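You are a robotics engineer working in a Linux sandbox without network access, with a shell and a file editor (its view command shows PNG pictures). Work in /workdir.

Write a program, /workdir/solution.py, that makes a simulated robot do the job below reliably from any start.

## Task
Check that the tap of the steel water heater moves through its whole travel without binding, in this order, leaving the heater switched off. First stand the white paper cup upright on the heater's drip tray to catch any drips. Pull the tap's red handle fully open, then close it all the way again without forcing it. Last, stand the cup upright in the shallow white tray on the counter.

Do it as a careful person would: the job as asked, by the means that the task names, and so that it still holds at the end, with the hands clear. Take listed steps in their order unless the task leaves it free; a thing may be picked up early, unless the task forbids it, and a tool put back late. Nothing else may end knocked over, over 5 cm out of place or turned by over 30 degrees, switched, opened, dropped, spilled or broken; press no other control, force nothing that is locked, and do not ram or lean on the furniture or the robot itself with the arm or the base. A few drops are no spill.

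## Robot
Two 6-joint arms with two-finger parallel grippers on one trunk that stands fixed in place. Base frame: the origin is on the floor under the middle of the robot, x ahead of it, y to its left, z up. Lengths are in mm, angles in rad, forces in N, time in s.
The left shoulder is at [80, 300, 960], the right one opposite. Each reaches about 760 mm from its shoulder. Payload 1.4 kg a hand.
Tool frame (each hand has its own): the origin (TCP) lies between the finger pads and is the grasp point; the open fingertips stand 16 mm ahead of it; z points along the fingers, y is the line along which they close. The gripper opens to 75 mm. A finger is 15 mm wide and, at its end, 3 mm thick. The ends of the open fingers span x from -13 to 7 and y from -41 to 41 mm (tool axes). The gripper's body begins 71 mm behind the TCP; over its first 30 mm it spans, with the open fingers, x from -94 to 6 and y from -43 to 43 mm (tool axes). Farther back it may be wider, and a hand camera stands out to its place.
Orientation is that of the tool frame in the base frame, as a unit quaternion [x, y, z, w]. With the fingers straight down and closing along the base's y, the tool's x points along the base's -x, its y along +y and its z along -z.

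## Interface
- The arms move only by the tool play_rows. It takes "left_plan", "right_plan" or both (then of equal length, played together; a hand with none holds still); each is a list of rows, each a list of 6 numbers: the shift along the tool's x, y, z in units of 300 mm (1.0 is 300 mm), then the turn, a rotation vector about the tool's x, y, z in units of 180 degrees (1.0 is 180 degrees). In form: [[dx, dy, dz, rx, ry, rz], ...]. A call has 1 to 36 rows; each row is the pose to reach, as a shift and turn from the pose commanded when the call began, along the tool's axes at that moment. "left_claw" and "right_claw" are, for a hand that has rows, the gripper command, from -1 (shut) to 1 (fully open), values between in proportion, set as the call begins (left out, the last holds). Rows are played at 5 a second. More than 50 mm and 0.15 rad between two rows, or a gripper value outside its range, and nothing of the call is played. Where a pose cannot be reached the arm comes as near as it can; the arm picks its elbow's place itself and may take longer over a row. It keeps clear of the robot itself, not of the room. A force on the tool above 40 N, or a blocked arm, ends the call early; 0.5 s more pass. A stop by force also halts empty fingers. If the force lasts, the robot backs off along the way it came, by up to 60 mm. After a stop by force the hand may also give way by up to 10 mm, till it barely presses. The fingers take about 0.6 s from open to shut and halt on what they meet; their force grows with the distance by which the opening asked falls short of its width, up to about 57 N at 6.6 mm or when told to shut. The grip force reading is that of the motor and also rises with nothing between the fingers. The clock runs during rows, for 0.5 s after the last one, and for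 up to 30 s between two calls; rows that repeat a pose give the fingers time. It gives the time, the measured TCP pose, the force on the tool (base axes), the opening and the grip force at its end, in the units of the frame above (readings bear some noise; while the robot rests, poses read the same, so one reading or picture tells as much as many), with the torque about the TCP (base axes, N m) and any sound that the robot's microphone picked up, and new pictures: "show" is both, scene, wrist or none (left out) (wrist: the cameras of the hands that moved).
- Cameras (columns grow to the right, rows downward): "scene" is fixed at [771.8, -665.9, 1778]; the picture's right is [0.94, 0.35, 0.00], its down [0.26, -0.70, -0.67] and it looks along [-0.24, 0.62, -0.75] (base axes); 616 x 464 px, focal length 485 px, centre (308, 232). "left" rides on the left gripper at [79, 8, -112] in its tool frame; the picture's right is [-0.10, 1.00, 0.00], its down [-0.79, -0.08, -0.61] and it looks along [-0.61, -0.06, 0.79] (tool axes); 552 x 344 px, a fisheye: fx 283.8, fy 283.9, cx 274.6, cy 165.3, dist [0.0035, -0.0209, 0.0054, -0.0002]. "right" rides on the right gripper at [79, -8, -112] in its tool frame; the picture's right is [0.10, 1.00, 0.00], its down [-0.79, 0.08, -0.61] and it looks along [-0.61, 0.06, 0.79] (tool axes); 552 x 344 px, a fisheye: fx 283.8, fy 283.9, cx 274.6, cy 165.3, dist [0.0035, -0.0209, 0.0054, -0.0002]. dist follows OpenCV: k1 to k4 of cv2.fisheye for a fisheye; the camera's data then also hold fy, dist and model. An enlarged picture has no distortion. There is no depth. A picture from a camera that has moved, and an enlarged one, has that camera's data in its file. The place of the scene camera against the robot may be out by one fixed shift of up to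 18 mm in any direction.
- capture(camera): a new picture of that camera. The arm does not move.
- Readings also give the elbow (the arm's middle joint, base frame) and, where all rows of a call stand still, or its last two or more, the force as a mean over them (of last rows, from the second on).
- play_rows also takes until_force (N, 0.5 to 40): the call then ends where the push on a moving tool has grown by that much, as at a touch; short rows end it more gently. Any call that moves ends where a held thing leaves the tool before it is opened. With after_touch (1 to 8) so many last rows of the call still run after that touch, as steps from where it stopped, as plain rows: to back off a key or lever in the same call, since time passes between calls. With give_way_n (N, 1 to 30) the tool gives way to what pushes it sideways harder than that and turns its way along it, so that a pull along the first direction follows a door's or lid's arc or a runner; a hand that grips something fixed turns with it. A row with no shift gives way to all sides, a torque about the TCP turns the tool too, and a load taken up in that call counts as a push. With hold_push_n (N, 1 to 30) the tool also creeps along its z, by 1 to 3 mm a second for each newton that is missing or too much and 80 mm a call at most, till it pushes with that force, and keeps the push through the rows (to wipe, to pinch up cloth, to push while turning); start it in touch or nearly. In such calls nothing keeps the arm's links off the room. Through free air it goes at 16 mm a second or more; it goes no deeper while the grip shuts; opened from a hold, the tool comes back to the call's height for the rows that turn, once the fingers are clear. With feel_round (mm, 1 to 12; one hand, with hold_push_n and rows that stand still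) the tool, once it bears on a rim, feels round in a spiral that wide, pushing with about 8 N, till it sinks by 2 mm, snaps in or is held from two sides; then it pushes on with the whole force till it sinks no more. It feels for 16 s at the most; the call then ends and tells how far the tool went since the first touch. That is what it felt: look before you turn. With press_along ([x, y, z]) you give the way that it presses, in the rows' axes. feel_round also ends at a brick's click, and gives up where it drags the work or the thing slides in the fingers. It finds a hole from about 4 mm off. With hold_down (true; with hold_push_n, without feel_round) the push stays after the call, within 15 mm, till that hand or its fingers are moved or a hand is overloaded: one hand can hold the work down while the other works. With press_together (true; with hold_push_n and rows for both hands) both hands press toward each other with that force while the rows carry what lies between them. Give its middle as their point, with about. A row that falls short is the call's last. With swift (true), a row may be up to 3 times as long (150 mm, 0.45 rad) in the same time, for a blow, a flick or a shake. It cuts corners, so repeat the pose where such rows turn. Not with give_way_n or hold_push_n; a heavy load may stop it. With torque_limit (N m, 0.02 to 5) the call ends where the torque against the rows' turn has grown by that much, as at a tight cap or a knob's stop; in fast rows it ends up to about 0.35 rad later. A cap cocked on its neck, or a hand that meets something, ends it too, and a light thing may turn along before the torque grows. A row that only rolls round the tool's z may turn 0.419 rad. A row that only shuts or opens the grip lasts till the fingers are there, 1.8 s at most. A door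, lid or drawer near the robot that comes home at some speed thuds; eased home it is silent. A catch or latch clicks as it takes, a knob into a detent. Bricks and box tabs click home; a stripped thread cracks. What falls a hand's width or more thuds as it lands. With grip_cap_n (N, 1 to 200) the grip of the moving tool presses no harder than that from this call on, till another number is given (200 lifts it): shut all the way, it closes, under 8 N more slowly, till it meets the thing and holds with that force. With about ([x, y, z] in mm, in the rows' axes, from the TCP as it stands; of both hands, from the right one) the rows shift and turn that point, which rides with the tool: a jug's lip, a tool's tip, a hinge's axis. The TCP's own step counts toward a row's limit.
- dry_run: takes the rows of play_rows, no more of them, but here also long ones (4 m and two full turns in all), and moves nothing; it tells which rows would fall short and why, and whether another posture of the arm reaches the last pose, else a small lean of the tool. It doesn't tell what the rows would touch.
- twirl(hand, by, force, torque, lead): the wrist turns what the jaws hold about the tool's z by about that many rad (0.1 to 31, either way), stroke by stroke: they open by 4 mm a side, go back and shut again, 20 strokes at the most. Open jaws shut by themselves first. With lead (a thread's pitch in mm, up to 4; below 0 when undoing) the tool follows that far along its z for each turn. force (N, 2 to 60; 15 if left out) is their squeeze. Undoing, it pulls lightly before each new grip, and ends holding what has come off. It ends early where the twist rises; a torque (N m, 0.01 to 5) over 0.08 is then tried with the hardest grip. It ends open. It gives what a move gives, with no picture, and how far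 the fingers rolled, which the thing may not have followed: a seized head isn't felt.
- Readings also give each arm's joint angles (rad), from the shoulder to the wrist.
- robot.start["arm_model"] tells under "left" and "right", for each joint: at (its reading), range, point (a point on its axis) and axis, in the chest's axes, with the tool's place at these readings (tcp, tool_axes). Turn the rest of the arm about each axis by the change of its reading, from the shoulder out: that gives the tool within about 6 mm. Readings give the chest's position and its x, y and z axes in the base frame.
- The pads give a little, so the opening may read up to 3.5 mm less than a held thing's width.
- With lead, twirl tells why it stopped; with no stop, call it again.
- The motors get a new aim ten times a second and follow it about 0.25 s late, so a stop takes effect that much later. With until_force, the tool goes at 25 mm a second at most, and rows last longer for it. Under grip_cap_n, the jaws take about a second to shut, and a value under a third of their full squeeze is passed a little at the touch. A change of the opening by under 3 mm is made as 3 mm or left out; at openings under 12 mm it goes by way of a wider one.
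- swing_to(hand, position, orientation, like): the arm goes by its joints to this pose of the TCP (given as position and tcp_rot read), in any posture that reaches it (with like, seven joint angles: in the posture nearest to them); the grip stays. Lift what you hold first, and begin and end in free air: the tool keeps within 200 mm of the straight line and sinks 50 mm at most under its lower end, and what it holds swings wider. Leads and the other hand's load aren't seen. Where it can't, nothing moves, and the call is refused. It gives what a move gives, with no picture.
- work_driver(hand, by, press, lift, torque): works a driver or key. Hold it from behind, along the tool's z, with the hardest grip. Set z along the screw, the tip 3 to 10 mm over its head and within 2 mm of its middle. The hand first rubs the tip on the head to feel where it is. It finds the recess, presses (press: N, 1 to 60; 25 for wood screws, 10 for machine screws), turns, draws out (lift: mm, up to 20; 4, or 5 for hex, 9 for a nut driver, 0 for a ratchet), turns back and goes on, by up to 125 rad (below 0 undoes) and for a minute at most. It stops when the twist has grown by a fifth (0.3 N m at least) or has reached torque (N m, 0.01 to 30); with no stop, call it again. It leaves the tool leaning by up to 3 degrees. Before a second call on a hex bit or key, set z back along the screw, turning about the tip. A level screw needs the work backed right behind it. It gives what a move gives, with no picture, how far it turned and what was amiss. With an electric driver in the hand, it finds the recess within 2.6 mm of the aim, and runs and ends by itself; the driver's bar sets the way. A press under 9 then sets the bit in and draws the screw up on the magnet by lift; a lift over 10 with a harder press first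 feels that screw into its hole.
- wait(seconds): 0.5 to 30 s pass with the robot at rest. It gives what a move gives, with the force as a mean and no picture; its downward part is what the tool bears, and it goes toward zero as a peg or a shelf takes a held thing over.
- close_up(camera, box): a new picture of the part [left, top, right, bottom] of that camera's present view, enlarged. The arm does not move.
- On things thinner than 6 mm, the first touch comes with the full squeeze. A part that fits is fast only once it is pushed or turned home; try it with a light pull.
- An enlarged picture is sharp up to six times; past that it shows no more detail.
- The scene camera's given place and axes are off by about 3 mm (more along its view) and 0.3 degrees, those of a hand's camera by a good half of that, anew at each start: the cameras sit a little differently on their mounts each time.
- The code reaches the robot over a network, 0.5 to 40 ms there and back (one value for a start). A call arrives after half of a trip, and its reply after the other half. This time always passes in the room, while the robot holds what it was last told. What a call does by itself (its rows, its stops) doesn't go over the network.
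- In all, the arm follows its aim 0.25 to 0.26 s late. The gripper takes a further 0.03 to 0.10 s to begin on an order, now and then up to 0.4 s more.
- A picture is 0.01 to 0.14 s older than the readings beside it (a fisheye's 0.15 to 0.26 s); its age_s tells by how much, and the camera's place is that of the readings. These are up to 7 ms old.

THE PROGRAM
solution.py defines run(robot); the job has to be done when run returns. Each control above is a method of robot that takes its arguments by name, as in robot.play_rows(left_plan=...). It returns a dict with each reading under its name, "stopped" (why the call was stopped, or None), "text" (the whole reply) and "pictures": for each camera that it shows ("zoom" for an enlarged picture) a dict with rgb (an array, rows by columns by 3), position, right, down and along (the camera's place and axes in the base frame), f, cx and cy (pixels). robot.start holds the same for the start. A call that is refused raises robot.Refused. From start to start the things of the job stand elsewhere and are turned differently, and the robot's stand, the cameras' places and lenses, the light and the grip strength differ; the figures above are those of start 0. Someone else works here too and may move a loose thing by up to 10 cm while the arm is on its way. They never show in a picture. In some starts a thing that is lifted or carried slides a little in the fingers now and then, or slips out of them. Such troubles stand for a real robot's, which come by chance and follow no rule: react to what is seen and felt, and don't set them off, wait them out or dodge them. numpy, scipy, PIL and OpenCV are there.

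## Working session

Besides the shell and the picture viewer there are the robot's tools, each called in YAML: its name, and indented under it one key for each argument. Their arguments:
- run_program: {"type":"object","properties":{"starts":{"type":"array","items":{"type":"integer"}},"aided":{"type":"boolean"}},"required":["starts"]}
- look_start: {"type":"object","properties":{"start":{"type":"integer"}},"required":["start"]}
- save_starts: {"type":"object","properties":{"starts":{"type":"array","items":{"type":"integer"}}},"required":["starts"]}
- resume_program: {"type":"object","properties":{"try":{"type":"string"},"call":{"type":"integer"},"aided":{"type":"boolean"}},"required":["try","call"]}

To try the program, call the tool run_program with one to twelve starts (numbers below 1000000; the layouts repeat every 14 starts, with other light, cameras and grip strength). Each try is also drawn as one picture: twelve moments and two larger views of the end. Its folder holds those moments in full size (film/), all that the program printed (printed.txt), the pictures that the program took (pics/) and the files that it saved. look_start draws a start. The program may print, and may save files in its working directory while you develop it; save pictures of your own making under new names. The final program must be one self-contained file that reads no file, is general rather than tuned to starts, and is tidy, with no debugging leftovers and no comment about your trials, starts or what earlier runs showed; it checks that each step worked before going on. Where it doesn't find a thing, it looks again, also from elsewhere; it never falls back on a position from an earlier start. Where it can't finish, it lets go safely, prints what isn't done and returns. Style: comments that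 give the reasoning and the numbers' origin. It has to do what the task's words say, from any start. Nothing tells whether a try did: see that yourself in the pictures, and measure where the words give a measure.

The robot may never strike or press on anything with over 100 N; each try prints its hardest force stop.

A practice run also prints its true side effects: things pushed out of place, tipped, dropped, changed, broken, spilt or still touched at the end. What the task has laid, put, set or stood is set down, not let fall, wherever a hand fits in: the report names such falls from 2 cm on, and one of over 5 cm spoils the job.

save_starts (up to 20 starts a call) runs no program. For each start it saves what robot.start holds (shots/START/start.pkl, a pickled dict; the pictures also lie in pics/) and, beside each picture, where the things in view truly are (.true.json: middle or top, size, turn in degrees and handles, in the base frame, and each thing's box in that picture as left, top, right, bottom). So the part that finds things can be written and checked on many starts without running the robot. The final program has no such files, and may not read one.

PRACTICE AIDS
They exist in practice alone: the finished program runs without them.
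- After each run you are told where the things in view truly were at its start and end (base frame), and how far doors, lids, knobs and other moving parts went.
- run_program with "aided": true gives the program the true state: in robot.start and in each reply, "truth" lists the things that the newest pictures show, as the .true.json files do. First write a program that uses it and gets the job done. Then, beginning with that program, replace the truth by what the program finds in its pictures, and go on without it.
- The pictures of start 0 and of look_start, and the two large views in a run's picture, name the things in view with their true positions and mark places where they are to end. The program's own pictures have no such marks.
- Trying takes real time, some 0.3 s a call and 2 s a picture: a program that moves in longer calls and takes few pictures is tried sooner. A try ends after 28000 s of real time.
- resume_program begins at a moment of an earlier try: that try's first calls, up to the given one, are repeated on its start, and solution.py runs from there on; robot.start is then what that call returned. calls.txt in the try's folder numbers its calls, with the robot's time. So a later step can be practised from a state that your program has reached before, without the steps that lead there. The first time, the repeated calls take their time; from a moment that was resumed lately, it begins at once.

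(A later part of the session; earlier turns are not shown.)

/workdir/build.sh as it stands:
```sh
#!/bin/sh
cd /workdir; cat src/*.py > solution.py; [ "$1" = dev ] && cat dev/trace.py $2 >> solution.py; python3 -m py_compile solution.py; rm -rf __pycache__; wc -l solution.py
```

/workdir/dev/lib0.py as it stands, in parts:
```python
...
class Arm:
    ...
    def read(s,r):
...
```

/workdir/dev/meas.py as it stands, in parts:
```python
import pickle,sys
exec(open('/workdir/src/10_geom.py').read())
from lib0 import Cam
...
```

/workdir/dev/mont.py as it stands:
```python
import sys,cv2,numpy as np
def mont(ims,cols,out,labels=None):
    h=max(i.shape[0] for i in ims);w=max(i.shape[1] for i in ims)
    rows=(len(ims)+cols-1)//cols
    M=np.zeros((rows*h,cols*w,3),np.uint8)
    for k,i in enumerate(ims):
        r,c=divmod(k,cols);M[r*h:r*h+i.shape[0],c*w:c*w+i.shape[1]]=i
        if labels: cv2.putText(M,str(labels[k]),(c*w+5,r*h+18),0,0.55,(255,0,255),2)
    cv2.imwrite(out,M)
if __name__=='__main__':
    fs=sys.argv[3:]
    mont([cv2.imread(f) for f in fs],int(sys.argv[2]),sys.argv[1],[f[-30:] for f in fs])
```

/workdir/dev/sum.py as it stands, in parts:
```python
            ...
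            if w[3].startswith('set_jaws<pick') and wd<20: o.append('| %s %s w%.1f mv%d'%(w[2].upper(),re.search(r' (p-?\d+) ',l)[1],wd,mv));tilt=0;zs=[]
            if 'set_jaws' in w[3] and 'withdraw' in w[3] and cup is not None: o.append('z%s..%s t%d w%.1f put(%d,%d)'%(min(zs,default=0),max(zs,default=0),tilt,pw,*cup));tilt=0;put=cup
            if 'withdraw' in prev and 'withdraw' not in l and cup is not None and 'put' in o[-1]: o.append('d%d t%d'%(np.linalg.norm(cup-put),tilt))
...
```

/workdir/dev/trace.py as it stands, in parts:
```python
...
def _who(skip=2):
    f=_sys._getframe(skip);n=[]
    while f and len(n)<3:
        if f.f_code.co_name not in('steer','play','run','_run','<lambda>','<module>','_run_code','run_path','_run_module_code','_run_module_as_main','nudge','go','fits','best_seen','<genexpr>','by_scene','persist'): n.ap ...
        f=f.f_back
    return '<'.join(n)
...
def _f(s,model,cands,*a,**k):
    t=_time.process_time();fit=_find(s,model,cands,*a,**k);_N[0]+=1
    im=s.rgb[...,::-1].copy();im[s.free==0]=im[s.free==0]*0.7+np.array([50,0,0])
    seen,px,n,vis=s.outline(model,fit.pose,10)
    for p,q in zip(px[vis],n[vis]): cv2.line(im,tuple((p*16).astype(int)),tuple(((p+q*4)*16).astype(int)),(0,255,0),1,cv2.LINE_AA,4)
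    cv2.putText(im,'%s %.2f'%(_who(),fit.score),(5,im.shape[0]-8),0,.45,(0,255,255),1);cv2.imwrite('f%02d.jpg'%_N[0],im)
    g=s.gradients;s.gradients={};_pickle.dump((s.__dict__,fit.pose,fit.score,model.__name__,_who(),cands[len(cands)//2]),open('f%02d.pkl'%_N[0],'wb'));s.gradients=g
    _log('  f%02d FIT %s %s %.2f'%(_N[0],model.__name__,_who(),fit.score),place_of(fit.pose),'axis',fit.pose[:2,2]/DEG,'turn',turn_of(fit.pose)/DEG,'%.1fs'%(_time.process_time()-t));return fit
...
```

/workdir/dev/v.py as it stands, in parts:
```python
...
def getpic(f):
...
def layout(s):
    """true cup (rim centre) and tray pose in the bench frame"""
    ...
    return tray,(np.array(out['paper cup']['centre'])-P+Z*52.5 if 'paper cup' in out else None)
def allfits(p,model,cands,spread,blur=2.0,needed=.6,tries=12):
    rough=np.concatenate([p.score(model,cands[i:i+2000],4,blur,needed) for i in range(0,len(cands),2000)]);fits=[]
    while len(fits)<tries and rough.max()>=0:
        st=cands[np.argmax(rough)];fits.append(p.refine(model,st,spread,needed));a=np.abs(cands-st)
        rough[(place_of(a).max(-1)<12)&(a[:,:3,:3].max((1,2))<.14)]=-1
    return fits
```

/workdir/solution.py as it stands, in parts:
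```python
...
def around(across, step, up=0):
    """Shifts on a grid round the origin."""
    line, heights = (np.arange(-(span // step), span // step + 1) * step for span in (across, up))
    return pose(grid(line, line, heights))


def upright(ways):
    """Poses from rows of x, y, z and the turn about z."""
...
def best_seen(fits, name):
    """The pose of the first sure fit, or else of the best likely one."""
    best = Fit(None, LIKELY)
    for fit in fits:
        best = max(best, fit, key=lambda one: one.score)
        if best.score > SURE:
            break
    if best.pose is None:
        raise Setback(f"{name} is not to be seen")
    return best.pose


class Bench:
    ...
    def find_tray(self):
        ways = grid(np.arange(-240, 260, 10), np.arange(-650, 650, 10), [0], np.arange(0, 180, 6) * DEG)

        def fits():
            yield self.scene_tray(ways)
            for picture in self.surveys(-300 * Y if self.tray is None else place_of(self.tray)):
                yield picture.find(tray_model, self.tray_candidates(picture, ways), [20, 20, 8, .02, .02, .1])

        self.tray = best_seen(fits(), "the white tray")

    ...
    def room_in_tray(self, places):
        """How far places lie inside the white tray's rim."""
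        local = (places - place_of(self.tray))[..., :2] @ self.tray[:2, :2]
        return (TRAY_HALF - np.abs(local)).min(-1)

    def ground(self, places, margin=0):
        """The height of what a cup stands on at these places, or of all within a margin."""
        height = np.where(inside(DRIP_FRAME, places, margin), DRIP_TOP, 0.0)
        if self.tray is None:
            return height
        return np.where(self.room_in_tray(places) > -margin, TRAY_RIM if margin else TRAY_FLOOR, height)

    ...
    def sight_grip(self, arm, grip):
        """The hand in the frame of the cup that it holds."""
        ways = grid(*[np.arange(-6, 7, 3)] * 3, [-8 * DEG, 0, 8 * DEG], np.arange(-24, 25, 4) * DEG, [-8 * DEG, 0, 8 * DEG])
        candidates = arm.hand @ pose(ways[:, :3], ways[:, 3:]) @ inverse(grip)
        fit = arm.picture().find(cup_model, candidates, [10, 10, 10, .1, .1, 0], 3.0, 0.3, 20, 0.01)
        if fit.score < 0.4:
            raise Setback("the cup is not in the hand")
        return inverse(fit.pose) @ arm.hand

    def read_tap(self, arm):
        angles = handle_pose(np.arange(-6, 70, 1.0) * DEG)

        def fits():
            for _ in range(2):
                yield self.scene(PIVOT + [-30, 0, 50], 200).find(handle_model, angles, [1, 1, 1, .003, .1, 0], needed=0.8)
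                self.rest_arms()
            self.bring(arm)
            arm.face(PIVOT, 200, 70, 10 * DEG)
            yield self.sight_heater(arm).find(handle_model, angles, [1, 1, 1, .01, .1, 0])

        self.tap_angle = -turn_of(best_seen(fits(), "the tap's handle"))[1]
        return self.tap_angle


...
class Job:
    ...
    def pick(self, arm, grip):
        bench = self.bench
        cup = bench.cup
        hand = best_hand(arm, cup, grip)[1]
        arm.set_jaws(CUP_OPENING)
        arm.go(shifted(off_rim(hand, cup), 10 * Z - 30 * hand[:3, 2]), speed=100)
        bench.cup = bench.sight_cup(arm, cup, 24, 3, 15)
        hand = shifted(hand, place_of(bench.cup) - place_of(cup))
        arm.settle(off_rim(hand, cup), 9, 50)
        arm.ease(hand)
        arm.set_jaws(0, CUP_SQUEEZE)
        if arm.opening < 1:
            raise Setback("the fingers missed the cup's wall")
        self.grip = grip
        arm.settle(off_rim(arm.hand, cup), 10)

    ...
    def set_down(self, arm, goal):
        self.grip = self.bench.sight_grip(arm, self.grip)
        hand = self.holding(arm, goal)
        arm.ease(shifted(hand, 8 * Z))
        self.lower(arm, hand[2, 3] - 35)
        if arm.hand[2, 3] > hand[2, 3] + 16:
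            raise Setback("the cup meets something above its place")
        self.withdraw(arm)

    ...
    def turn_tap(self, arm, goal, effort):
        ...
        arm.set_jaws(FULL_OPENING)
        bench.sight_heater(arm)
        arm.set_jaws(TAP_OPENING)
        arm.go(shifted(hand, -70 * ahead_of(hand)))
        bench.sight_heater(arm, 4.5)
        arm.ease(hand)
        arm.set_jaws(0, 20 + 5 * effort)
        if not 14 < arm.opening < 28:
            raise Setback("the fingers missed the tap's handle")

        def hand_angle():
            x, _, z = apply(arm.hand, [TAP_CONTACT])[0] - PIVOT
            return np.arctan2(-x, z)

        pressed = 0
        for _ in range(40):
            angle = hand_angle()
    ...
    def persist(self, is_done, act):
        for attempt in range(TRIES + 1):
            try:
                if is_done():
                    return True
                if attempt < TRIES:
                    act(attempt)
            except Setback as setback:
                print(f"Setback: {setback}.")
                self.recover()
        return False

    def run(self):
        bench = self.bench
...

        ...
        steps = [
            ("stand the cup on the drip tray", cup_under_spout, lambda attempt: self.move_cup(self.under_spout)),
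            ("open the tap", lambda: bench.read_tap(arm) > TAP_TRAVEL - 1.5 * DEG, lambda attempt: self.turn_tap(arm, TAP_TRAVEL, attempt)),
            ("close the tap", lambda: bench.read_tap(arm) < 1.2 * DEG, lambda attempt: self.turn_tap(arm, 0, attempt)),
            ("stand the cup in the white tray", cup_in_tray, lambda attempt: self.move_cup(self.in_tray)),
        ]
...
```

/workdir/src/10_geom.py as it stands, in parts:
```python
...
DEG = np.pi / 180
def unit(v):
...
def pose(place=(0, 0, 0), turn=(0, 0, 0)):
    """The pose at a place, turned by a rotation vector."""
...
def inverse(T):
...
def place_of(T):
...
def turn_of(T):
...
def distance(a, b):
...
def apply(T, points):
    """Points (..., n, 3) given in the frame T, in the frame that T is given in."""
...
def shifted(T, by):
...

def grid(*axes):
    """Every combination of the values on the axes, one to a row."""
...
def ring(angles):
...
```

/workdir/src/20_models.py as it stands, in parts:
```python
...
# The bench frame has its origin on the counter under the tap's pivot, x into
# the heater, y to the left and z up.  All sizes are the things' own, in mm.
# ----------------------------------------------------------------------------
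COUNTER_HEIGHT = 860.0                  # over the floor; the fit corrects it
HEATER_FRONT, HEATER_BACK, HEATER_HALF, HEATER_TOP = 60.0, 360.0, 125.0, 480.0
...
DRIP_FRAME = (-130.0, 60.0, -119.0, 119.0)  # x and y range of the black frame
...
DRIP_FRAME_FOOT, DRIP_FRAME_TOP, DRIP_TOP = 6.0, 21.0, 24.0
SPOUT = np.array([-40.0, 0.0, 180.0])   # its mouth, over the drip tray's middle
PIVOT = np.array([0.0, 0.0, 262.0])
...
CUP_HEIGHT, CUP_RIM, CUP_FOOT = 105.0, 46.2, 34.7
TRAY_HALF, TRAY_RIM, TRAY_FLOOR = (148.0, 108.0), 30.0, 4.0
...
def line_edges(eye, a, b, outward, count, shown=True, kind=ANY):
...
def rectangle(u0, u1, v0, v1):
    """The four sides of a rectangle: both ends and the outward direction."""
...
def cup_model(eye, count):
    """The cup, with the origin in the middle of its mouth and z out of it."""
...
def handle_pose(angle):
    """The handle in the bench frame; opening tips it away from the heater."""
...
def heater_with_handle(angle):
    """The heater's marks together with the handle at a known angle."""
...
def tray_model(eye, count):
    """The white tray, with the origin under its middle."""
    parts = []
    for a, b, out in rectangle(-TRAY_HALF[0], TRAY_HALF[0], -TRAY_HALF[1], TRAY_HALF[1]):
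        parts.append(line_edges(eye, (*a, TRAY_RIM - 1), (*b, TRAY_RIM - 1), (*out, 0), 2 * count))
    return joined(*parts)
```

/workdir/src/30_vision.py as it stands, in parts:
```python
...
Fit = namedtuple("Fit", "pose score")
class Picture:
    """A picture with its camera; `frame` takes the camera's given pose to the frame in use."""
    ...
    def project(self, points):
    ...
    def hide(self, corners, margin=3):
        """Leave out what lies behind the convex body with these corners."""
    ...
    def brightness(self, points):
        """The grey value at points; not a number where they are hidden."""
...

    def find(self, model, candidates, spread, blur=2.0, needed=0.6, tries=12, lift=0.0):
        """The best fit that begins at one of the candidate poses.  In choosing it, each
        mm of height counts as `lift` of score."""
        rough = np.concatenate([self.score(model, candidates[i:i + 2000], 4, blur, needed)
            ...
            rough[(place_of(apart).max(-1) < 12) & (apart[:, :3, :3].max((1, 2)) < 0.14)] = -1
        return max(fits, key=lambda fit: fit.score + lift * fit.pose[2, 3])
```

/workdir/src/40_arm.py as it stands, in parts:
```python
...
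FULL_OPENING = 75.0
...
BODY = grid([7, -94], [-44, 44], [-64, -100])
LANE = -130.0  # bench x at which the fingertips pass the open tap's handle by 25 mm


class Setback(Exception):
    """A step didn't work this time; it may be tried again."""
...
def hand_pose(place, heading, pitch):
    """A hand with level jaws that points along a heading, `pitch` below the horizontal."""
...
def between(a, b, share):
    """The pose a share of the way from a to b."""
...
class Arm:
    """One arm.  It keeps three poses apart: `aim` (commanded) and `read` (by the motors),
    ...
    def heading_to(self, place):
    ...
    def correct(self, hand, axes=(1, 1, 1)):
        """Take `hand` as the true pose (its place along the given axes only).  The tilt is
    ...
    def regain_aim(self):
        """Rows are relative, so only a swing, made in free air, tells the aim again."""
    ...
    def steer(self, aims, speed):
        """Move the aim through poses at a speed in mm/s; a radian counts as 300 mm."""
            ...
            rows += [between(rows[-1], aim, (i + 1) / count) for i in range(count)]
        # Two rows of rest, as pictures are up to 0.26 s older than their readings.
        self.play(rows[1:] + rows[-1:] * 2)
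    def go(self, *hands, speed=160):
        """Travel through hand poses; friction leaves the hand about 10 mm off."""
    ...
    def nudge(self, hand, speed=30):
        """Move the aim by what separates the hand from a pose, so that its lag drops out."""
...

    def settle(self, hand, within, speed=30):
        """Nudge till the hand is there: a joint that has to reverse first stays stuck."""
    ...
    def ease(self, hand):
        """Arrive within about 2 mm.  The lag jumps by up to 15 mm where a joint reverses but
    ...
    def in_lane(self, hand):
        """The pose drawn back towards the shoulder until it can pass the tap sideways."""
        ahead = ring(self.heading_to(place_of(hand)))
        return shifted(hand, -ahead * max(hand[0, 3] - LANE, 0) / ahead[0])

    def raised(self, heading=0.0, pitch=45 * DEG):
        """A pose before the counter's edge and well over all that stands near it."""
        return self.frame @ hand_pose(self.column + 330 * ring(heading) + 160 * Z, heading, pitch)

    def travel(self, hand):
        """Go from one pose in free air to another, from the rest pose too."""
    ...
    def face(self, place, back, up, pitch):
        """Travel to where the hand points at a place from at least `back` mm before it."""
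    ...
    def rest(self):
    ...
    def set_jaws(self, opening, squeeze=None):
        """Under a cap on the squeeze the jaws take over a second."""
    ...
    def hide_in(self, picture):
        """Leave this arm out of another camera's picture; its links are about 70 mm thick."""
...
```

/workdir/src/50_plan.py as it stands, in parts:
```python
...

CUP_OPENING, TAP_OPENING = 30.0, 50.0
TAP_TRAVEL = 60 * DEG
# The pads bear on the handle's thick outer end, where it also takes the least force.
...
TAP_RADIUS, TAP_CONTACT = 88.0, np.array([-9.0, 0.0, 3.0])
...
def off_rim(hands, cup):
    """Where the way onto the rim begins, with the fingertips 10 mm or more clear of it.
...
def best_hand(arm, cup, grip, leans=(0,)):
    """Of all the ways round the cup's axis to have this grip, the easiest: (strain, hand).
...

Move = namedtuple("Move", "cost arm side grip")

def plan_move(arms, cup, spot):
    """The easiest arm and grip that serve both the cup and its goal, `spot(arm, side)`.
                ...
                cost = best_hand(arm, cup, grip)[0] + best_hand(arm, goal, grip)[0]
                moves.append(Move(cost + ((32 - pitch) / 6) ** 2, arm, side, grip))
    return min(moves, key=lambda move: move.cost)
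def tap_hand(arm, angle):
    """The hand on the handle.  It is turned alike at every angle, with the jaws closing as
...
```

```bash
cd /workdir && python3 - <<'EOF'
import re
def sub(f,a,b):
    s=open(f).read();assert s.count(a)==1,(f,a);open(f,'w').write(s.replace(a,b))
sub('src/20_models.py','''    """The white tray, with the origin under its middle."""
    parts = []
    for a, b, out in rectangle(-TRAY_HALF[0], TRAY_HALF[0], -TRAY_HALF[1], TRAY_HALF[1]):
        parts.append(line_edges(eye, (*a, TRAY_RIM - 1), (*b, TRAY_RIM - 1), (*out, 0), 2 * count))
''','''    """The white tray, with the origin under its middle.  A wall that faces the eye also
    shows its foot, which could otherwise be taken for the rim."""
    parts = []
    for a, b, out in rectangle(-TRAY_HALF[0], TRAY_HALF[0], -TRAY_HALF[1], TRAY_HALF[1]):
        faces = ((eye[..., :2] - a) @ out)[..., None] > 0.15 * eye[..., 2:]
        for z, points, shown in ((TRAY_RIM - 1, 2 * count, True), (2, count, faces)):
            parts.append(line_edges(eye, (*a, z), (*b, z), (*out, 0), points, shown))
''')
sub('src/30_vision.py','''tries=12, lift=0.0):
        """The best fit that begins at one of the candidate poses.  In choosing it, each
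        mm of height counts as `lift` of score."""''','''tries=12):
        """The best fit that begins at one of the candidate poses."""''')
sub('src/30_vision.py','fit.score + lift * fit.pose[2, 3])','fit.score)')
sub('src/40_arm.py','''        ahead = ring(self.heading_to(place_of(hand)))
        return shifted(hand, -ahead * max(hand[0, 3] - LANE, 0) / ahead[0])
''','''        way = (place_of(hand) - self.shoulder) * [1, 1, 0]
        back = min((hand[0, 3] - LANE) / unit(way)[0], np.linalg.norm(way) - DRAWN_IN)
        return shifted(hand, -unit(way) * max(back, 0))
''')
sub('src/40_arm.py','''        return self.frame @ hand_pose(self.column + 330 * ring(heading) + 160 * Z, heading, pitch)''',
'''        place = self.column + DRAWN_IN * ring(heading) + 160 * Z
        return self.frame @ hand_pose(place, heading, pitch)''')
sub('src/40_arm.py','''LANE = -130.0  # bench x at which the fingertips pass the open tap's handle by 25 mm
''','''LANE = -130.0     # bench x at which the fingertips pass the open tap's handle by 25 mm
DRAWN_IN = 330.0  # this far from its shoulder the hand is still before the counter
''')
sub('src/50_plan.py','"cost arm side grip"','"cost arm side grip spot"')
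sub('src/50_plan.py','arm, side, grip))','arm, side, grip, spot))')
sub('src/10_geom.py','''def grid(*axes):''','''def levelling(T, about):
    """The small turn about a place that sets the pose T upright."""
    return pose(about, np.cross(T[:3, 2], Z)) @ pose(-about)


def grid(*axes):''')
EOF
cat > src/60_bench.py <<'EOF'


# ----------------------------------------------------------------------------
# Looking at the bench
# ----------------------------------------------------------------------------

# A fit's score is the share of the thing's outline that the picture bears out.  Chance
# edges can stand in for two sides out of four, so it takes over a half to be sure.
SURE, LIKELY = 0.6, 0.51
# How far a thing on the counter may seem to lie off its nearest candidate.  The tilts are
# the cameras' errors: 0.3 degrees for the scene's, under 2 for a hand's once corrected.
BY_SCENE = (20, 20, 2, 0.005, 0.005, 0.1)
BY_HAND = (20, 20, 8, 0.03, 0.03, 0.1)
BY_UNCORRECTED_HAND = (20, 20, 20, 0.06, 0.06, 0.06)
HEATER_FOOT = (HEATER_FRONT, HEATER_BACK, -HEATER_HALF, HEATER_HALF)
WORKTOP = (-250, 300, -650, 700)  # the part of the counter that is searched: all within reach


def around(across, step, up=0):
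    """Shifts on a grid round the origin."""
    line, heights = (np.arange(-(span // step), span // step + 1) * step for span in (across, up))
    return pose(grid(line, line, heights))


def places_in(span, step):
    return grid(np.arange(*span[:2], step), np.arange(*span[2:], step), [0])


def turned(places, degrees):
    """Upright poses at all these places, with each of these turns."""
    return pose(places[:, None], np.outer(degrees, Z * DEG)).reshape(-1, 4, 4)


def inside(span, places, margin=0.0):
    x, y = places[..., 0], places[..., 1]
    return ((x > span[0] - margin) & (x < span[1] + margin)
            & (y > span[2] - margin) & (y < span[3] + margin))


def best_seen(fits, name):
    """The pose of the first sure fit, or else of the best likely one.  The fits are drawn
    one by one, so another look is only taken while doubt remains."""
    best = Fit(None, LIKELY)
    for fit in fits:
        best = max(best, fit, key=lambda one: one.score)
        if best.score > SURE:
            break
    if best.pose is None:
        raise Setback(f"{name} is not to be seen")
    return best.pose


class Bench:
    """What is known of the things and of the arms among them, and the ways to look."""

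    def __init__(self, robot):
        self.robot = robot
        self.arms = [Arm(robot, side) for side in ("left", "right")]
        self.frame = np.eye(4)  # from the scene camera's given frame to the bench frame
        self.tap_angle = 0.0
        self.cup, self.tray = np.eye(4), None

    def room_in_tray(self, places):
        """How far places lie inside the white tray's rim."""
        if self.tray is None:
            return np.full(np.shape(places)[:-1], -np.inf)
        local = (places - place_of(self.tray))[..., :2] @ self.tray[:2, :2]
        return (TRAY_HALF - np.abs(local)).min(-1)

    def ground(self, places, margin=0):
        """The height of what a cup stands on at these places, or of all within a margin."""
        room = self.room_in_tray(places)
        return np.select([room > margin, room > -margin, inside(DRIP_FRAME, places, margin)],
                         [TRAY_FLOOR, TRAY_RIM, DRIP_TOP], 0.0)

    def standing(self, places):
        """The poses of cups that stand at these places."""
        places = np.array(places, float)
        places[..., 2] = self.ground(places) + CUP_HEIGHT
        return pose(places)

    def by_nearness(self, place):
        return sorted(self.arms, key=lambda arm: np.linalg.norm(place - arm.shoulder))

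    def rest_arms(self, but=None):
        for arm in self.arms:
            if arm is not but:
                arm.rest()

    def scene(self, place=None, size=None):
        """The scene camera's whole picture, or one enlarged to `size` mm round a place."""
        if place is None:
            data = self.robot.capture(camera="scene")["pictures"]["scene"]
        else:
            whole = Picture(self.robot.start["pictures"]["scene"], self.frame)
            rows = size * whole.focal[1] / np.linalg.norm(place - place_of(whole.pose))
            half = whole.size / 2 * np.clip(rows / whole.size[1], 1 / 6, 0.9)
            middle = np.clip(whole.project(place), half, whole.size - half)
            box = [int(v) for v in (*(middle - half), *(middle + half))]
            data = self.robot.close_up(camera="scene", box=box)["pictures"]["zoom"]
        picture = Picture(data, self.frame)
        for arm in self.arms:
            arm.hide_in(picture)
        return picture

    def scene_fits(self, search, candidates, middle, size, spread=BY_SCENE):
        """Fits at the three likeliest places in the scene, each in an enlargement round the
        thing's `middle`: the whole picture is too coarse to tell a faint thing from chance."""
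        whole = self.scene()
        for _ in range(3):
            rough = search(whole, candidates, spread).pose
            near = self.scene(apply(rough, [middle])[0], size)
            yield search(near, rough @ around(48, 4, spread[2]), spread)
            candidates = candidates[np.linalg.norm(place_of(candidates - rough), axis=1) > 80]

    def sweep(self, arm):
        """Wide pictures from a raised hand that turns across the counter."""
        self.rest_arms(but=arm)
        for heading in (0, 25, -25):
            arm.travel(arm.raised(heading * DEG, 57 * DEG))
            yield arm.picture(wide=True)

    def fits_anywhere(self, search, candidates, middle, size):
        """Fits of a loose thing by the scene camera, then by the hands', the nearer first."""
        self.rest_arms()
        best = Fit(np.eye(4), 0)
        for fit in self.scene_fits(search, candidates, middle, size):
            best = max(best, fit, key=lambda one: one.score)
            yield fit
        for arm in self.by_nearness(place_of(best.pose)):
            self.bring(arm)
            yield from (search(picture, candidates, BY_HAND) for picture in self.sweep(arm))

    def find_heater(self):
        """Find the heater, which faces the robot somewhere ahead, and set the bench frame."""
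        anywhere = turned(places_in((450, 950, -450, 450), 8) + Z * COUNTER_HEIGHT,
                          np.arange(-30, 31, 10))

        def search(picture, heaters, spread):
            return picture.find(heater_with_handle(0.0), heaters, spread, needed=0.4)

        def fits():
            # The scene camera's place may be out by 18 mm, which here shows as a height.
            spread = np.add(BY_SCENE, [0, 0, 10, 0, 0, 0])
            yield from self.scene_fits(search, anywhere, PIVOT - 30 * Z, 580, spread)
            for picture in chain(*map(self.sweep, self.arms)):
                seen, score = search(picture, anywhere, BY_UNCORRECTED_HAND)
                yield Fit(levelling(seen, place_of(picture.pose)) @ seen, score)

        self.frame = inverse(best_seen(fits(), "the heater"))
        for arm in self.arms:
            arm.frame = self.frame

    def sight_heater(self, arm, doubt=9):
        """Correct a hand's pose by where its camera sees the heater; gives that picture.
        `doubt` is in degrees: as read, a hand is mostly up to 6 off."""
        picture = arm.picture()
        swing = np.arange(-doubt, doubt + 0.1, 0.75) * DEG
        errors = grid([0], [0], [-25, 0, 25], swing, swing, np.array([-4, 0, 4]) * DEG)
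        heaters = picture.pose @ pose(errors[:, :3], errors[:, 3:]) @ inverse(picture.pose)
        fit = picture.find(heater_with_handle(self.tap_angle), heaters, BY_UNCORRECTED_HAND,
                           blur=3.0, needed=0.25, tries=20)
        correction = inverse(best_seen([fit], "the heater"))
        arm.correct(correction @ arm.hand)
        picture.pose = correction @ picture.pose
        return picture

    def bring(self, arm):
        """Bring one arm out, alone, to where it sees both the drip tray and the tap."""
        self.rest_arms(but=arm)
        arm.face(SPOUT * [1, 1, 0], back=190, up=205, pitch=54 * DEG)
        arm.set_jaws(FULL_OPENING)
        return self.sight_heater(arm)

    def search_tray(self, picture, trays, spread):
        """The heater has many straight edges and may hide the tray, as the cup may, so both
        are left out.  So are candidates whose floor isn't evenly pale."""
        for span, top in ((HEATER_FOOT, HEATER_TOP), (DRIP_FRAME, DRIP_TOP)):
            picture.hide(grid(span[:2], span[2:], [0, top]))
        picture.hide(apply(self.cup, cup_model(1e3 * X, 4).points))
        floor = grid([-110, -40, 40, 110], [-70, 0, 70], [TRAY_FLOOR])
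        greys = picture.brightness(apply(trays, floor))
        dark = (greys < 0.7 * np.nanpercentile(np.append(greys, 0), 75)).mean(-1)
        return picture.find(tray_model, trays[dark <= max(0.3, dark.min())], spread)

    def trays_in(self, span):
        """Poses that the tray may have within a span, clear of the heater."""
        places = places_in(span, 10)
        clear = ~inside(DRIP_FRAME, places, 80) & ~inside(HEATER_FOOT, places, 80)
        return turned(places[clear], np.arange(0, 180, 6))

    def find_tray(self):
        fits = self.fits_anywhere(self.search_tray, self.trays_in(WORKTOP), 0 * Z, 420)
        self.tray = best_seen(fits, "the white tray")

    def tray_has_moved(self):
        """Look whether someone has shifted the tray, by 100 mm or so; no arm moves."""
        trays = self.trays_in(np.repeat(self.tray[:2, 3], 2) + [-130, 131, -130, 131])
        fit = next(self.scene_fits(self.search_tray, trays, 0 * Z, 420))
        moved = fit.score > LIKELY and distance(fit.pose, self.tray) > 20
        if moved:
            self.tray = fit.pose
        return moved

    def find_cup(self):
        """Find the standing cup; an arm that is out looks at the drip tray first."""
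        places = places_in(WORKTOP, 5)
        anywhere = self.standing(places[~inside(HEATER_FOOT, places, 30)])

        def search(picture, cups, spread):
            return picture.find(cup_model, cups, spread, blur=2.0 if spread is BY_SCENE else 3.0)

        at_hand = (search(self.bring(arm), anywhere, BY_HAND) for arm in self.arms if arm.out)
        fits = chain(at_hand, self.fits_anywhere(search, anywhere, -CUP_HEIGHT / 2 * Z, 260))
        self.cup = self.standing(place_of(best_seen(fits, "the cup")))

    def sight_cup(self, arm, shifts):
        """Find the cup with a hand's camera, within these shifts of where it was.  The cup
        is known to stand upright at a known height, which corrects the hand in those."""
        fit = arm.picture().find(cup_model, self.cup @ shifts, (15, 15, 15, 0.05, 0.05, 0),
                                 blur=3.0, needed=0.35, tries=20)
        seen = best_seen([fit], "the cup")
        from_hand = inverse(arm.hand) @ seen
        raise_by = place_of(self.standing(place_of(seen)) - seen)
        arm.correct(shifted(levelling(seen, place_of(seen)) @ arm.hand, raise_by), axes=Z)
        self.cup = pose(place_of(arm.hand @ from_hand))

    def sight_grip(self, arm, grip):
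        """The hand in the frame of the cup that it holds.  From the planned `grip` the cup
        can swivel far between the pads, but hardly shift or lean to the side."""
        if arm.opening < HELD_OPENING:
            raise Setback("the cup is not in the hand")
        aside = np.array([-8, 0, 8]) * DEG
        slips = grid(np.arange(-9, 10, 3), [-3, 0, 3], [-6, 0, 6],
                     aside, np.arange(-56, 57, 4) * DEG, aside)
        picture = arm.picture()
        picture.rgb = cv2.medianBlur(picture.rgb, 9)  # wipes out the line printed under the rim
        fit = picture.find(cup_model, arm.hand @ pose(slips[:, :3], slips[:, 3:]) @ inverse(grip),
                           (6, 6, 6, 0.1, 0.1, 0), blur=3.0, needed=0.5)
        # The fingers tell that the cup is there, so less of its outline will do.
        return inverse(fit.pose) @ arm.hand if fit.score > 0.4 else grip

    def read_tap(self, arm):
        """How far the tap is open.  The scene camera reads it best, as it looks from the
        side; the hand's, looking along the handle's way, is the last resort."""
        handles = handle_pose(np.arange(-6, 70) * DEG)

        def search(picture):
            return picture.find(handle_model, handles, (1, 1, 1, 0.003, 0.1, 0), needed=0.8)

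        def fits():
            for _ in range(2):
                yield search(self.scene(PIVOT + [-30, 0, 50], 200))
                self.rest_arms()
            self.bring(arm)
            yield search(self.face_tap(arm))

        self.tap_angle = -turn_of(best_seen(fits(), "the tap's handle"))[1]
        return self.tap_angle

    def face_tap(self, arm):
        """Look at the tap through the open jaws, in a posture like the one that works it."""
        arm.face(PIVOT, back=200, up=70, pitch=10 * DEG)
        arm.set_jaws(FULL_OPENING)
        return self.sight_heater(arm)
EOF
cat > src/70_job.py <<'EOF'


# ----------------------------------------------------------------------------
# Moving the cup
# ----------------------------------------------------------------------------

CUP_SQUEEZE = 10.0  # N: about a hundred times the cup's weight, and gentle on paper
# The cup travels low, so that it lands on its foot if it slips out.  The gap under it
# covers the hand's lag of about 10 mm and as much again for the cup's swivel.
CARRY_GAP = 24.0
CARRY_LANE = -90.0  # bench x behind which the hand and the cup pass the spout sideways


def ahead_of(hand):
    return unit(hand[:3, 2] * [1, 1, 0])


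def backed_out(hand):
    ahead = ahead_of(hand)
    return shifted(hand, -ahead * max(hand[0, 3] - CARRY_LANE, 0) / max(ahead[0], 0.5))


class CupMover:
    """Takes the cup to a spot, which is a function of the arm and of the side that it grips."""

    def __init__(self, bench):
        self.bench = bench
        self.grip = None     # the planned grip, while the cup is held
        self.stood = False   # whether the cup was last set down, and not lost on the way

    def under_spout(self, arm, side):
        """Drips still fall 30 mm inside the rim, and the hand gains reach and room."""
        heading = arm.heading_to(SPOUT)
        aside = 3 * side * ring(heading + np.pi / 2)
        return self.bench.standing(SPOUT - 16 * ring(heading) + aside)

    def in_tray(self, arm, side):
        """As near the tray's middle as is easy: a steep hand reaches 630 mm out."""
        bench = self.bench
        places = apply(bench.tray, places_in((-80, 81, -40, 41), 5))
        too_far = np.maximum(np.linalg.norm((places - arm.shoulder)[:, :2], axis=1) - 630, 0)
        cost = (((TRAY_HALF[1] - bench.room_in_tray(places)) / 20) ** 2 + (too_far / 25) ** 2
                + (np.linalg.norm(places - place_of(bench.tray), axis=1) / 100) ** 2)
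        return bench.standing(places[np.argmin(cost)])

    def between_arms(self, arm=None, side=None):
        """The bare counter that is nearest to both arms, 60 mm or more from its edge."""
        bench = self.bench
        places = places_in((WORKTOP[0] + 60, 0, -400, 400), 5)
        places = places[bench.ground(places, CUP_FOOT + 20) == 0]
        far = np.max([np.linalg.norm(places - one.shoulder, axis=1) for one in bench.arms], axis=0)
        return bench.standing(places[np.argmin(far)])

    def choose(self, arms, spot):
        """The next move: straight to the spot, or, where that is much more awkward than
        two moves, to a place from which either arm can take the cup on."""
        direct = plan_move(arms, self.bench.cup, spot)
        first = plan_move(arms, self.bench.cup, self.between_arms)
        second = plan_move(self.bench.arms, self.between_arms(), spot)
        return first if first.cost + second.cost + 12 < direct.cost else direct

    def move(self, spot):
        bench = self.bench
        arm = self.choose(bench.by_nearness(place_of(bench.cup)), spot).arm
        bench.bring(arm)
        arm.face(place_of(bench.cup), back=130, up=90, pitch=40 * DEG)
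        bench.sight_cup(arm, around(120, 6, 24))  # it may have been moved by 100 mm
        move = self.choose([arm], spot)
        if np.isinf(move.cost):
            raise Setback("the cup or its place is out of reach")
        self.pick(arm, move.grip)
        self.carry(arm, move.spot(arm, move.side))
        if move.spot == self.in_tray and bench.tray_has_moved():
            self.carry(arm, move.spot(arm, move.side))
        self.set_down(arm, move.spot(arm, move.side))

    def pick(self, arm, grip):
        """Look once more from close by, so that the hand's errors drop out, and pinch."""
        bench = self.bench
        cup = bench.cup
        hand = best_hand(arm, cup, grip)[1]
        arm.set_jaws(CUP_OPENING)
        arm.go(shifted(off_rim(hand, cup), 10 * Z - 30 * hand[:3, 2]), speed=100)
        bench.sight_cup(arm, around(24, 3, 15))
        hand = shifted(hand, place_of(bench.cup - cup))
        arm.settle(off_rim(hand, cup), within=9, speed=50)
        arm.ease(hand)
        arm.set_jaws(0, CUP_SQUEEZE)
        if arm.opening < HELD_OPENING:
            raise Setback("the fingers missed the cup's wall")
        self.grip, self.stood = grip, False
        arm.settle(off_rim(arm.hand, cup), within=10)

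    def carry(self, arm, goal):
        """Back out, go across and in again, in steps of 60 mm that follow the ground."""
        bench = self.bench
        grip, opening = bench.sight_grip(arm, self.grip), arm.opening
        last = hand_to_stand(arm, goal, grip)
        last = shifted(last, -8 * ahead_of(last))  # so that setting down needn't turn back
        for stop in (backed_out(arm.hand), backed_out(last), last):
            start = arm.hand
            count = int((np.linalg.norm(place_of(stop - start)[:2]) + 55) / 60)
            for share in np.arange(1, count + 1) / max(count, 1):
                # The pads bridge a curved wall, so the opening changes when the cup slides.
                if abs(arm.opening - opening) > 1.2:
                    grip, opening = bench.sight_grip(arm, self.grip), arm.opening
                hands = np.array([arm.hand, between(start, stop, share)])
                middles = apply(hands @ inverse(grip), [-CUP_HEIGHT / 2 * Z])[:, 0]
                ground = bench.ground(middles, CUP_FOOT + 25).max()
                hands[:, 2, 3] += ground + CARRY_GAP + CUP_HEIGHT / 2 - middles[:, 2]
                if hands[0, 2, 3] > arm.hand[2, 3] + 7:  # rise first where the ground does
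                    arm.settle(hands[0], within=6)
                arm.settle(hands[1], within=12, speed=80)

    def set_down(self, arm, goal):
        """The hand's height is known to about 15 mm, so the last of the way goes by feel."""
        hand = hand_to_stand(arm, goal, self.bench.sight_grip(arm, self.grip))
        arm.ease(shifted(hand, 12 * Z))
        self.lower(arm, hand[2, 3] - 40)
        if arm.hand[2, 3] > hand[2, 3] + 17:
            raise Setback("the cup meets something above its place")
        self.let_go(arm)
        self.stood = True

    @staticmethod
    def lower(arm, lowest):
        """Sink by 5 mm steps till the hand no longer follows, then take that push back.
        The arm gives 5 mm for each newton, so this feels far finer than the force reading."""
        pressed = 0
        while pressed < 10 and arm.hand[2, 3] > lowest:
            before = arm.hand[2, 3]
            arm.nudge(shifted(arm.hand, -5 * Z), speed=20)
            sunk = before - arm.hand[2, 3]
            pressed = pressed + 5 - sunk if sunk < 2.5 else 0
        arm.nudge(shifted(arm.hand, pressed * Z))

    def let_go(self, arm):
        """Open only a little, as one finger is inside the cup; rise out of it and draw back."""
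        self.grip = None
        arm.set_jaws(CUP_OPENING - 4)
        arm.settle(shifted(off_rim(arm.hand, np.eye(4)), 4 * Z), within=10)
        arm.nudge(shifted(arm.hand, 20 * Z - 70 * ahead_of(arm.hand)), speed=100)

    def put_aside(self, arm):
        """Stand the held cup on the bare counter, or, failing that, where it is."""
        try:
            self.carry(arm, self.between_arms())
            self.set_down(arm, self.between_arms())
        except Setback:
            if self.grip is None or arm.opening < HELD_OPENING:
                raise
            arm.relax()
            self.lower(arm, CUP_HEIGHT - 40)
            self.let_go(arm)


# ----------------------------------------------------------------------------
# Working the tap
# ----------------------------------------------------------------------------

TAP_SQUEEZE = 20.0  # N: enough to draw the handle along, and it slides before it is forced


def grip_tap(bench, arm, squeeze):
    hand = tap_hand(arm, bench.tap_angle)
    if not arm.out:
        bench.bring(arm)
    bench.face_tap(arm)
    arm.set_jaws(TAP_OPENING)
    arm.go(shifted(hand, -70 * ahead_of(hand)))
    bench.sight_heater(arm, doubt=4.5)
    arm.ease(hand)
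    arm.set_jaws(0, squeeze)
    if not 14 < arm.opening < 28:  # the handle is 17 to 23 mm thick, and the pads give
        raise Setback("the fingers missed the tap's handle")


def turn_tap(bench, arm, goal, effort):
    """Lead the handle along its arc to the stop at `goal`.  The stop is felt as the hand
    falling behind its steps; near it these are 2.5 mm, which presses with about 5 N.
    `effort` counts the attempts that fell short, and adds a little to grip and push."""
    way = np.sign(goal - bench.tap_angle)
    grip_tap(bench, arm, TAP_SQUEEZE + 5 * effort)

    def hand_angle():
        x, _, z = apply(arm.hand, [TAP_CONTACT])[0] - PIVOT
        return np.arctan2(-x, z)

    behind = 0
    for _ in range(40):
        angle = hand_angle()
        to_go = way * (goal - angle)
        if to_go < -(8 + 3 * effort) * DEG:  # past the stop: the pads slide on the handle
            break
        step, limit = (12, 15) if to_go > 13 * DEG else (2.5, 2.2)
        along = -way * handle_pose(angle + way * step / 2 / TAP_RADIUS)[:3, 0]
        arm.nudge(shifted(arm.hand, step * along))
        # A free hand makes 85 % of a step or more; older shortfalls fade, as joints stick.
        made = way * (hand_angle() - angle) * TAP_RADIUS
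        behind = max(0, 0.7 * behind + 0.85 * step - made)
        if behind > limit + effort:
            break
    bench.tap_angle = np.clip(hand_angle(), 0, TAP_TRAVEL)
    arm.relax()
    arm.set_jaws(TAP_OPENING)
    arm.go(shifted(arm.hand, -70 * ahead_of(arm.hand)), speed=80)


# ----------------------------------------------------------------------------
# The job
# ----------------------------------------------------------------------------

ATTEMPTS = 6            # at each step: two moves of the cup and some setbacks
AT_STOP = 1.2 * DEG     # four times the scene camera's error


class Job:
    """Each step is a check and an action, which is repeated till the check holds."""

    def __init__(self, robot):
        self.robot = robot
        self.bench = Bench(robot)
        self.cups = CupMover(self.bench)
        self.troubled = False

    def recover(self):
        """After a setback: stop pushing, put down or let go what is held, and get clear."""
        for arm in self.bench.arms:
            if not arm.out:
                continue
            arm.relax()
            if self.cups.grip is not None and arm.opening > HELD_OPENING:
                self.cups.put_aside(arm)
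            else:
                self.cups.grip = None
                if arm.opening < CUP_OPENING - 5:
                    arm.set_jaws(arm.opening + CUP_OPENING - 4)
                above = shifted(off_rim(arm.hand, np.eye(4)), 18 * Z)
                arm.go(above, shifted(above, 10 * Z - 70 * ahead_of(above)), speed=50)
            arm.regain_aim()
        self.troubled = False

    def persist(self, is_done, act):
        for attempt in range(ATTEMPTS + 1):
            try:
                if self.troubled:
                    self.recover()
                if is_done():
                    return True
                if attempt < ATTEMPTS:
                    act(attempt)
            except (Setback, self.robot.Refused) as setback:
                print(f"Setback: {setback}")
                self.troubled = True
        return False

    def heater_found(self):
        return not np.array_equal(self.bench.frame, np.eye(4))

    def cup_under_spout(self):
        """The spout's mouth is 11 mm in radius; it has to lie well inside the rim."""
        self.bench.find_cup()
        off_middle = np.linalg.norm((place_of(self.bench.cup) - SPOUT)[:2])
        return self.cups.stood and off_middle < CUP_RIM - 18

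    def cup_in_tray(self):
        bench = self.bench
        bench.rest_arms()
        bench.find_cup()
        bench.find_tray()
        return self.cups.stood and bench.room_in_tray(place_of(bench.cup)) > CUP_FOOT

    def tap_step(self, goal):
        bench = self.bench
        return (lambda: abs(bench.read_tap(bench.by_nearness(PIVOT)[0]) - goal) < AT_STOP,
                lambda attempt: turn_tap(bench, bench.by_nearness(PIVOT)[0], goal, attempt))

    def run(self):
        bench, cups = self.bench, self.cups
        steps = [
            ("find the heater", self.heater_found, lambda _: bench.find_heater()),
            ("stand the cup on the drip tray", self.cup_under_spout,
             lambda _: cups.move(cups.under_spout)),
            ("open the tap fully", *self.tap_step(TAP_TRAVEL)),
            ("close the tap again", *self.tap_step(0.0)),
            ("stand the cup in the white tray", self.cup_in_tray,
             lambda _: cups.move(cups.in_tray)),
        ]
        while steps and self.persist(*steps[0][1:]):
            del steps[0]
        if steps and bench.tap_angle > AT_STOP:  # whatever failed, don't leave the tap open
            self.persist(*self.tap_step(0.0))
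        if not self.persist(lambda: not any(arm.out for arm in bench.arms),
                            lambda _: bench.rest_arms()):
            print("Not done: take the hands clear")
        for name, *_ in steps:
            print(f"Not done: {name}")
        if not steps:
            print("Done: the tap moved through its whole travel and is shut again.")


def run(robot):
    Job(robot).run()
EOF
python3 - <<'EOF'
def sub(f,a,b):
    s=open(f).read();assert s.count(a)==1,(f,a);open(f,'w').write(s.replace(a,b))
sub('/workdir/src/50_plan.py','''CUP_OPENING, TAP_OPENING = 30.0, 50.0
''','''CUP_OPENING, TAP_OPENING = 30.0, 50.0  # either leaves about 12 mm of play at each finger
HELD_OPENING = 1.0  # empty jaws shut to 0; the cup's curved wall and rim keep them apart
''')
sub('/workdir/src/40_arm.py','''    def settle(self, hand, within, speed=30):''','''    def relax(self):
        """Stop pushing, by aiming at where the hand is."""
        self.steer([self.read], 60)

    def settle(self, hand, within, speed=30):''')
sub('/workdir/src/60_bench.py','''        self.tap_angle = -turn_of(best_seen(fits(), "the tap's handle"))[1]
''','''        angle = -turn_of(best_seen(fits(), "the tap's handle"))[1]
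        self.tap_angle = np.clip(angle, 0, TAP_TRAVEL)
''')
sub('/workdir/dev/trace.py',"'by_scene','persist')","'by_scene','persist','search','search_tray','fits_anywhere','relax')")
s=open('/workdir/dev/sum.py').read().replace('withdraw','let_go');open('/workdir/dev/sum.py','w').write(s)
EOF
./build.sh dev
```

```text
1318 solution.py
```

```bash
cd /workdir && python3 - <<'EOF'
def sub(f,a,b):
    s=open(f).read();assert s.count(a)==1,(f,a);open(f,'w').write(s.replace(a,b))
sub('/workdir/src/50_plan.py','''Move = namedtuple(''','''def hand_to_stand(arm, goal, grip):
    """The hand that stands a held cup at its goal.  The cup tips over at about 35 degrees,
    so from a lean of 22 it still settles on its foot."""
    hand = best_hand(arm, goal, grip, np.arange(-22, 23, 2))[1]
    if hand is None:
        raise Setback("the cup's place is out of reach")
    return hand


Move = namedtuple(''')
sub('/workdir/src/70_job.py','''                arm.settle(hands[1], within=12, speed=80)
''','''                arm.settle(hands[1], within=12, speed=80)
        bench.cup = arm.hand @ inverse(grip)
''')
sub('/workdir/src/60_bench.py','max(0.3, dark.min())','max(0.45, dark.min())')
EOF
cat > dev/g4.py <<'EOF'
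import sys;sys.path.insert(0,'/workdir/dev')
exec(open('/workdir/dev/v.py').read())
items=[]
for d in sorted(glob.glob('/workdir/runs/0[01][019]_start*')):
    try: L=open(d+'/log.txt').read().split('\n')
    except: continue
    s=int(d.split('start')[-1])
    fs=[l.split()[0] for l in L if 'FIT tray' in l and 'scene_tray' in l]
    if s in(20,22): fs=fs[:4]
    items+=[(d+'/'+f+'.pkl',s,i%2) for i,f in enumerate(fs[:6])]
def work(it):
    f,s,zoom=it;p,T,sc,mn,who,mid=getpic(f);true=layout(s)[0]
    b=Bench.__new__(Bench);b.cup=pose([-55,5,129])
    t=time.process_time();fit=b.search_tray(p,T@around(48,4) if zoom else b.trays_in(WORKTOP),BY_SCENE)
    return f[14:-4],zoom,fit.score,distance(fit.pose,true),time.process_time()-t,place_of(fit.pose)
if __name__=='__main__':
    R=Pool().map(work,items)
    for r in R:
        if r[3]>(10 if r[1] else 40) or r[1] and r[2]<.62: print(r[0],r[1],np.round(r[2:5],2).tolist(),r[5])
    print(max(r[4] for r in R))
EOF
time python3 dev/g4.py; ./build.sh dev
```

```text
011_start27/f21 1 [0.57, 1.78, 0.11] [   1.9 -423.5    0.5]
011_start27/f28 0 [0.44, 266.17, 2.15] [ 261.9 -369.1   -0.1]
011_start27/f29 1 [0.44, 2.03, 0.11] [   1.8 -423.7    0.8]
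011_start27/f32 1 [0.36, 214.98, 0.12] [ -59.2 -215.6   -0. ]
2.5146894199999963
1328 solution.py
real	1m24.137s
user	2m42.117s
sys	0m3.574s
```

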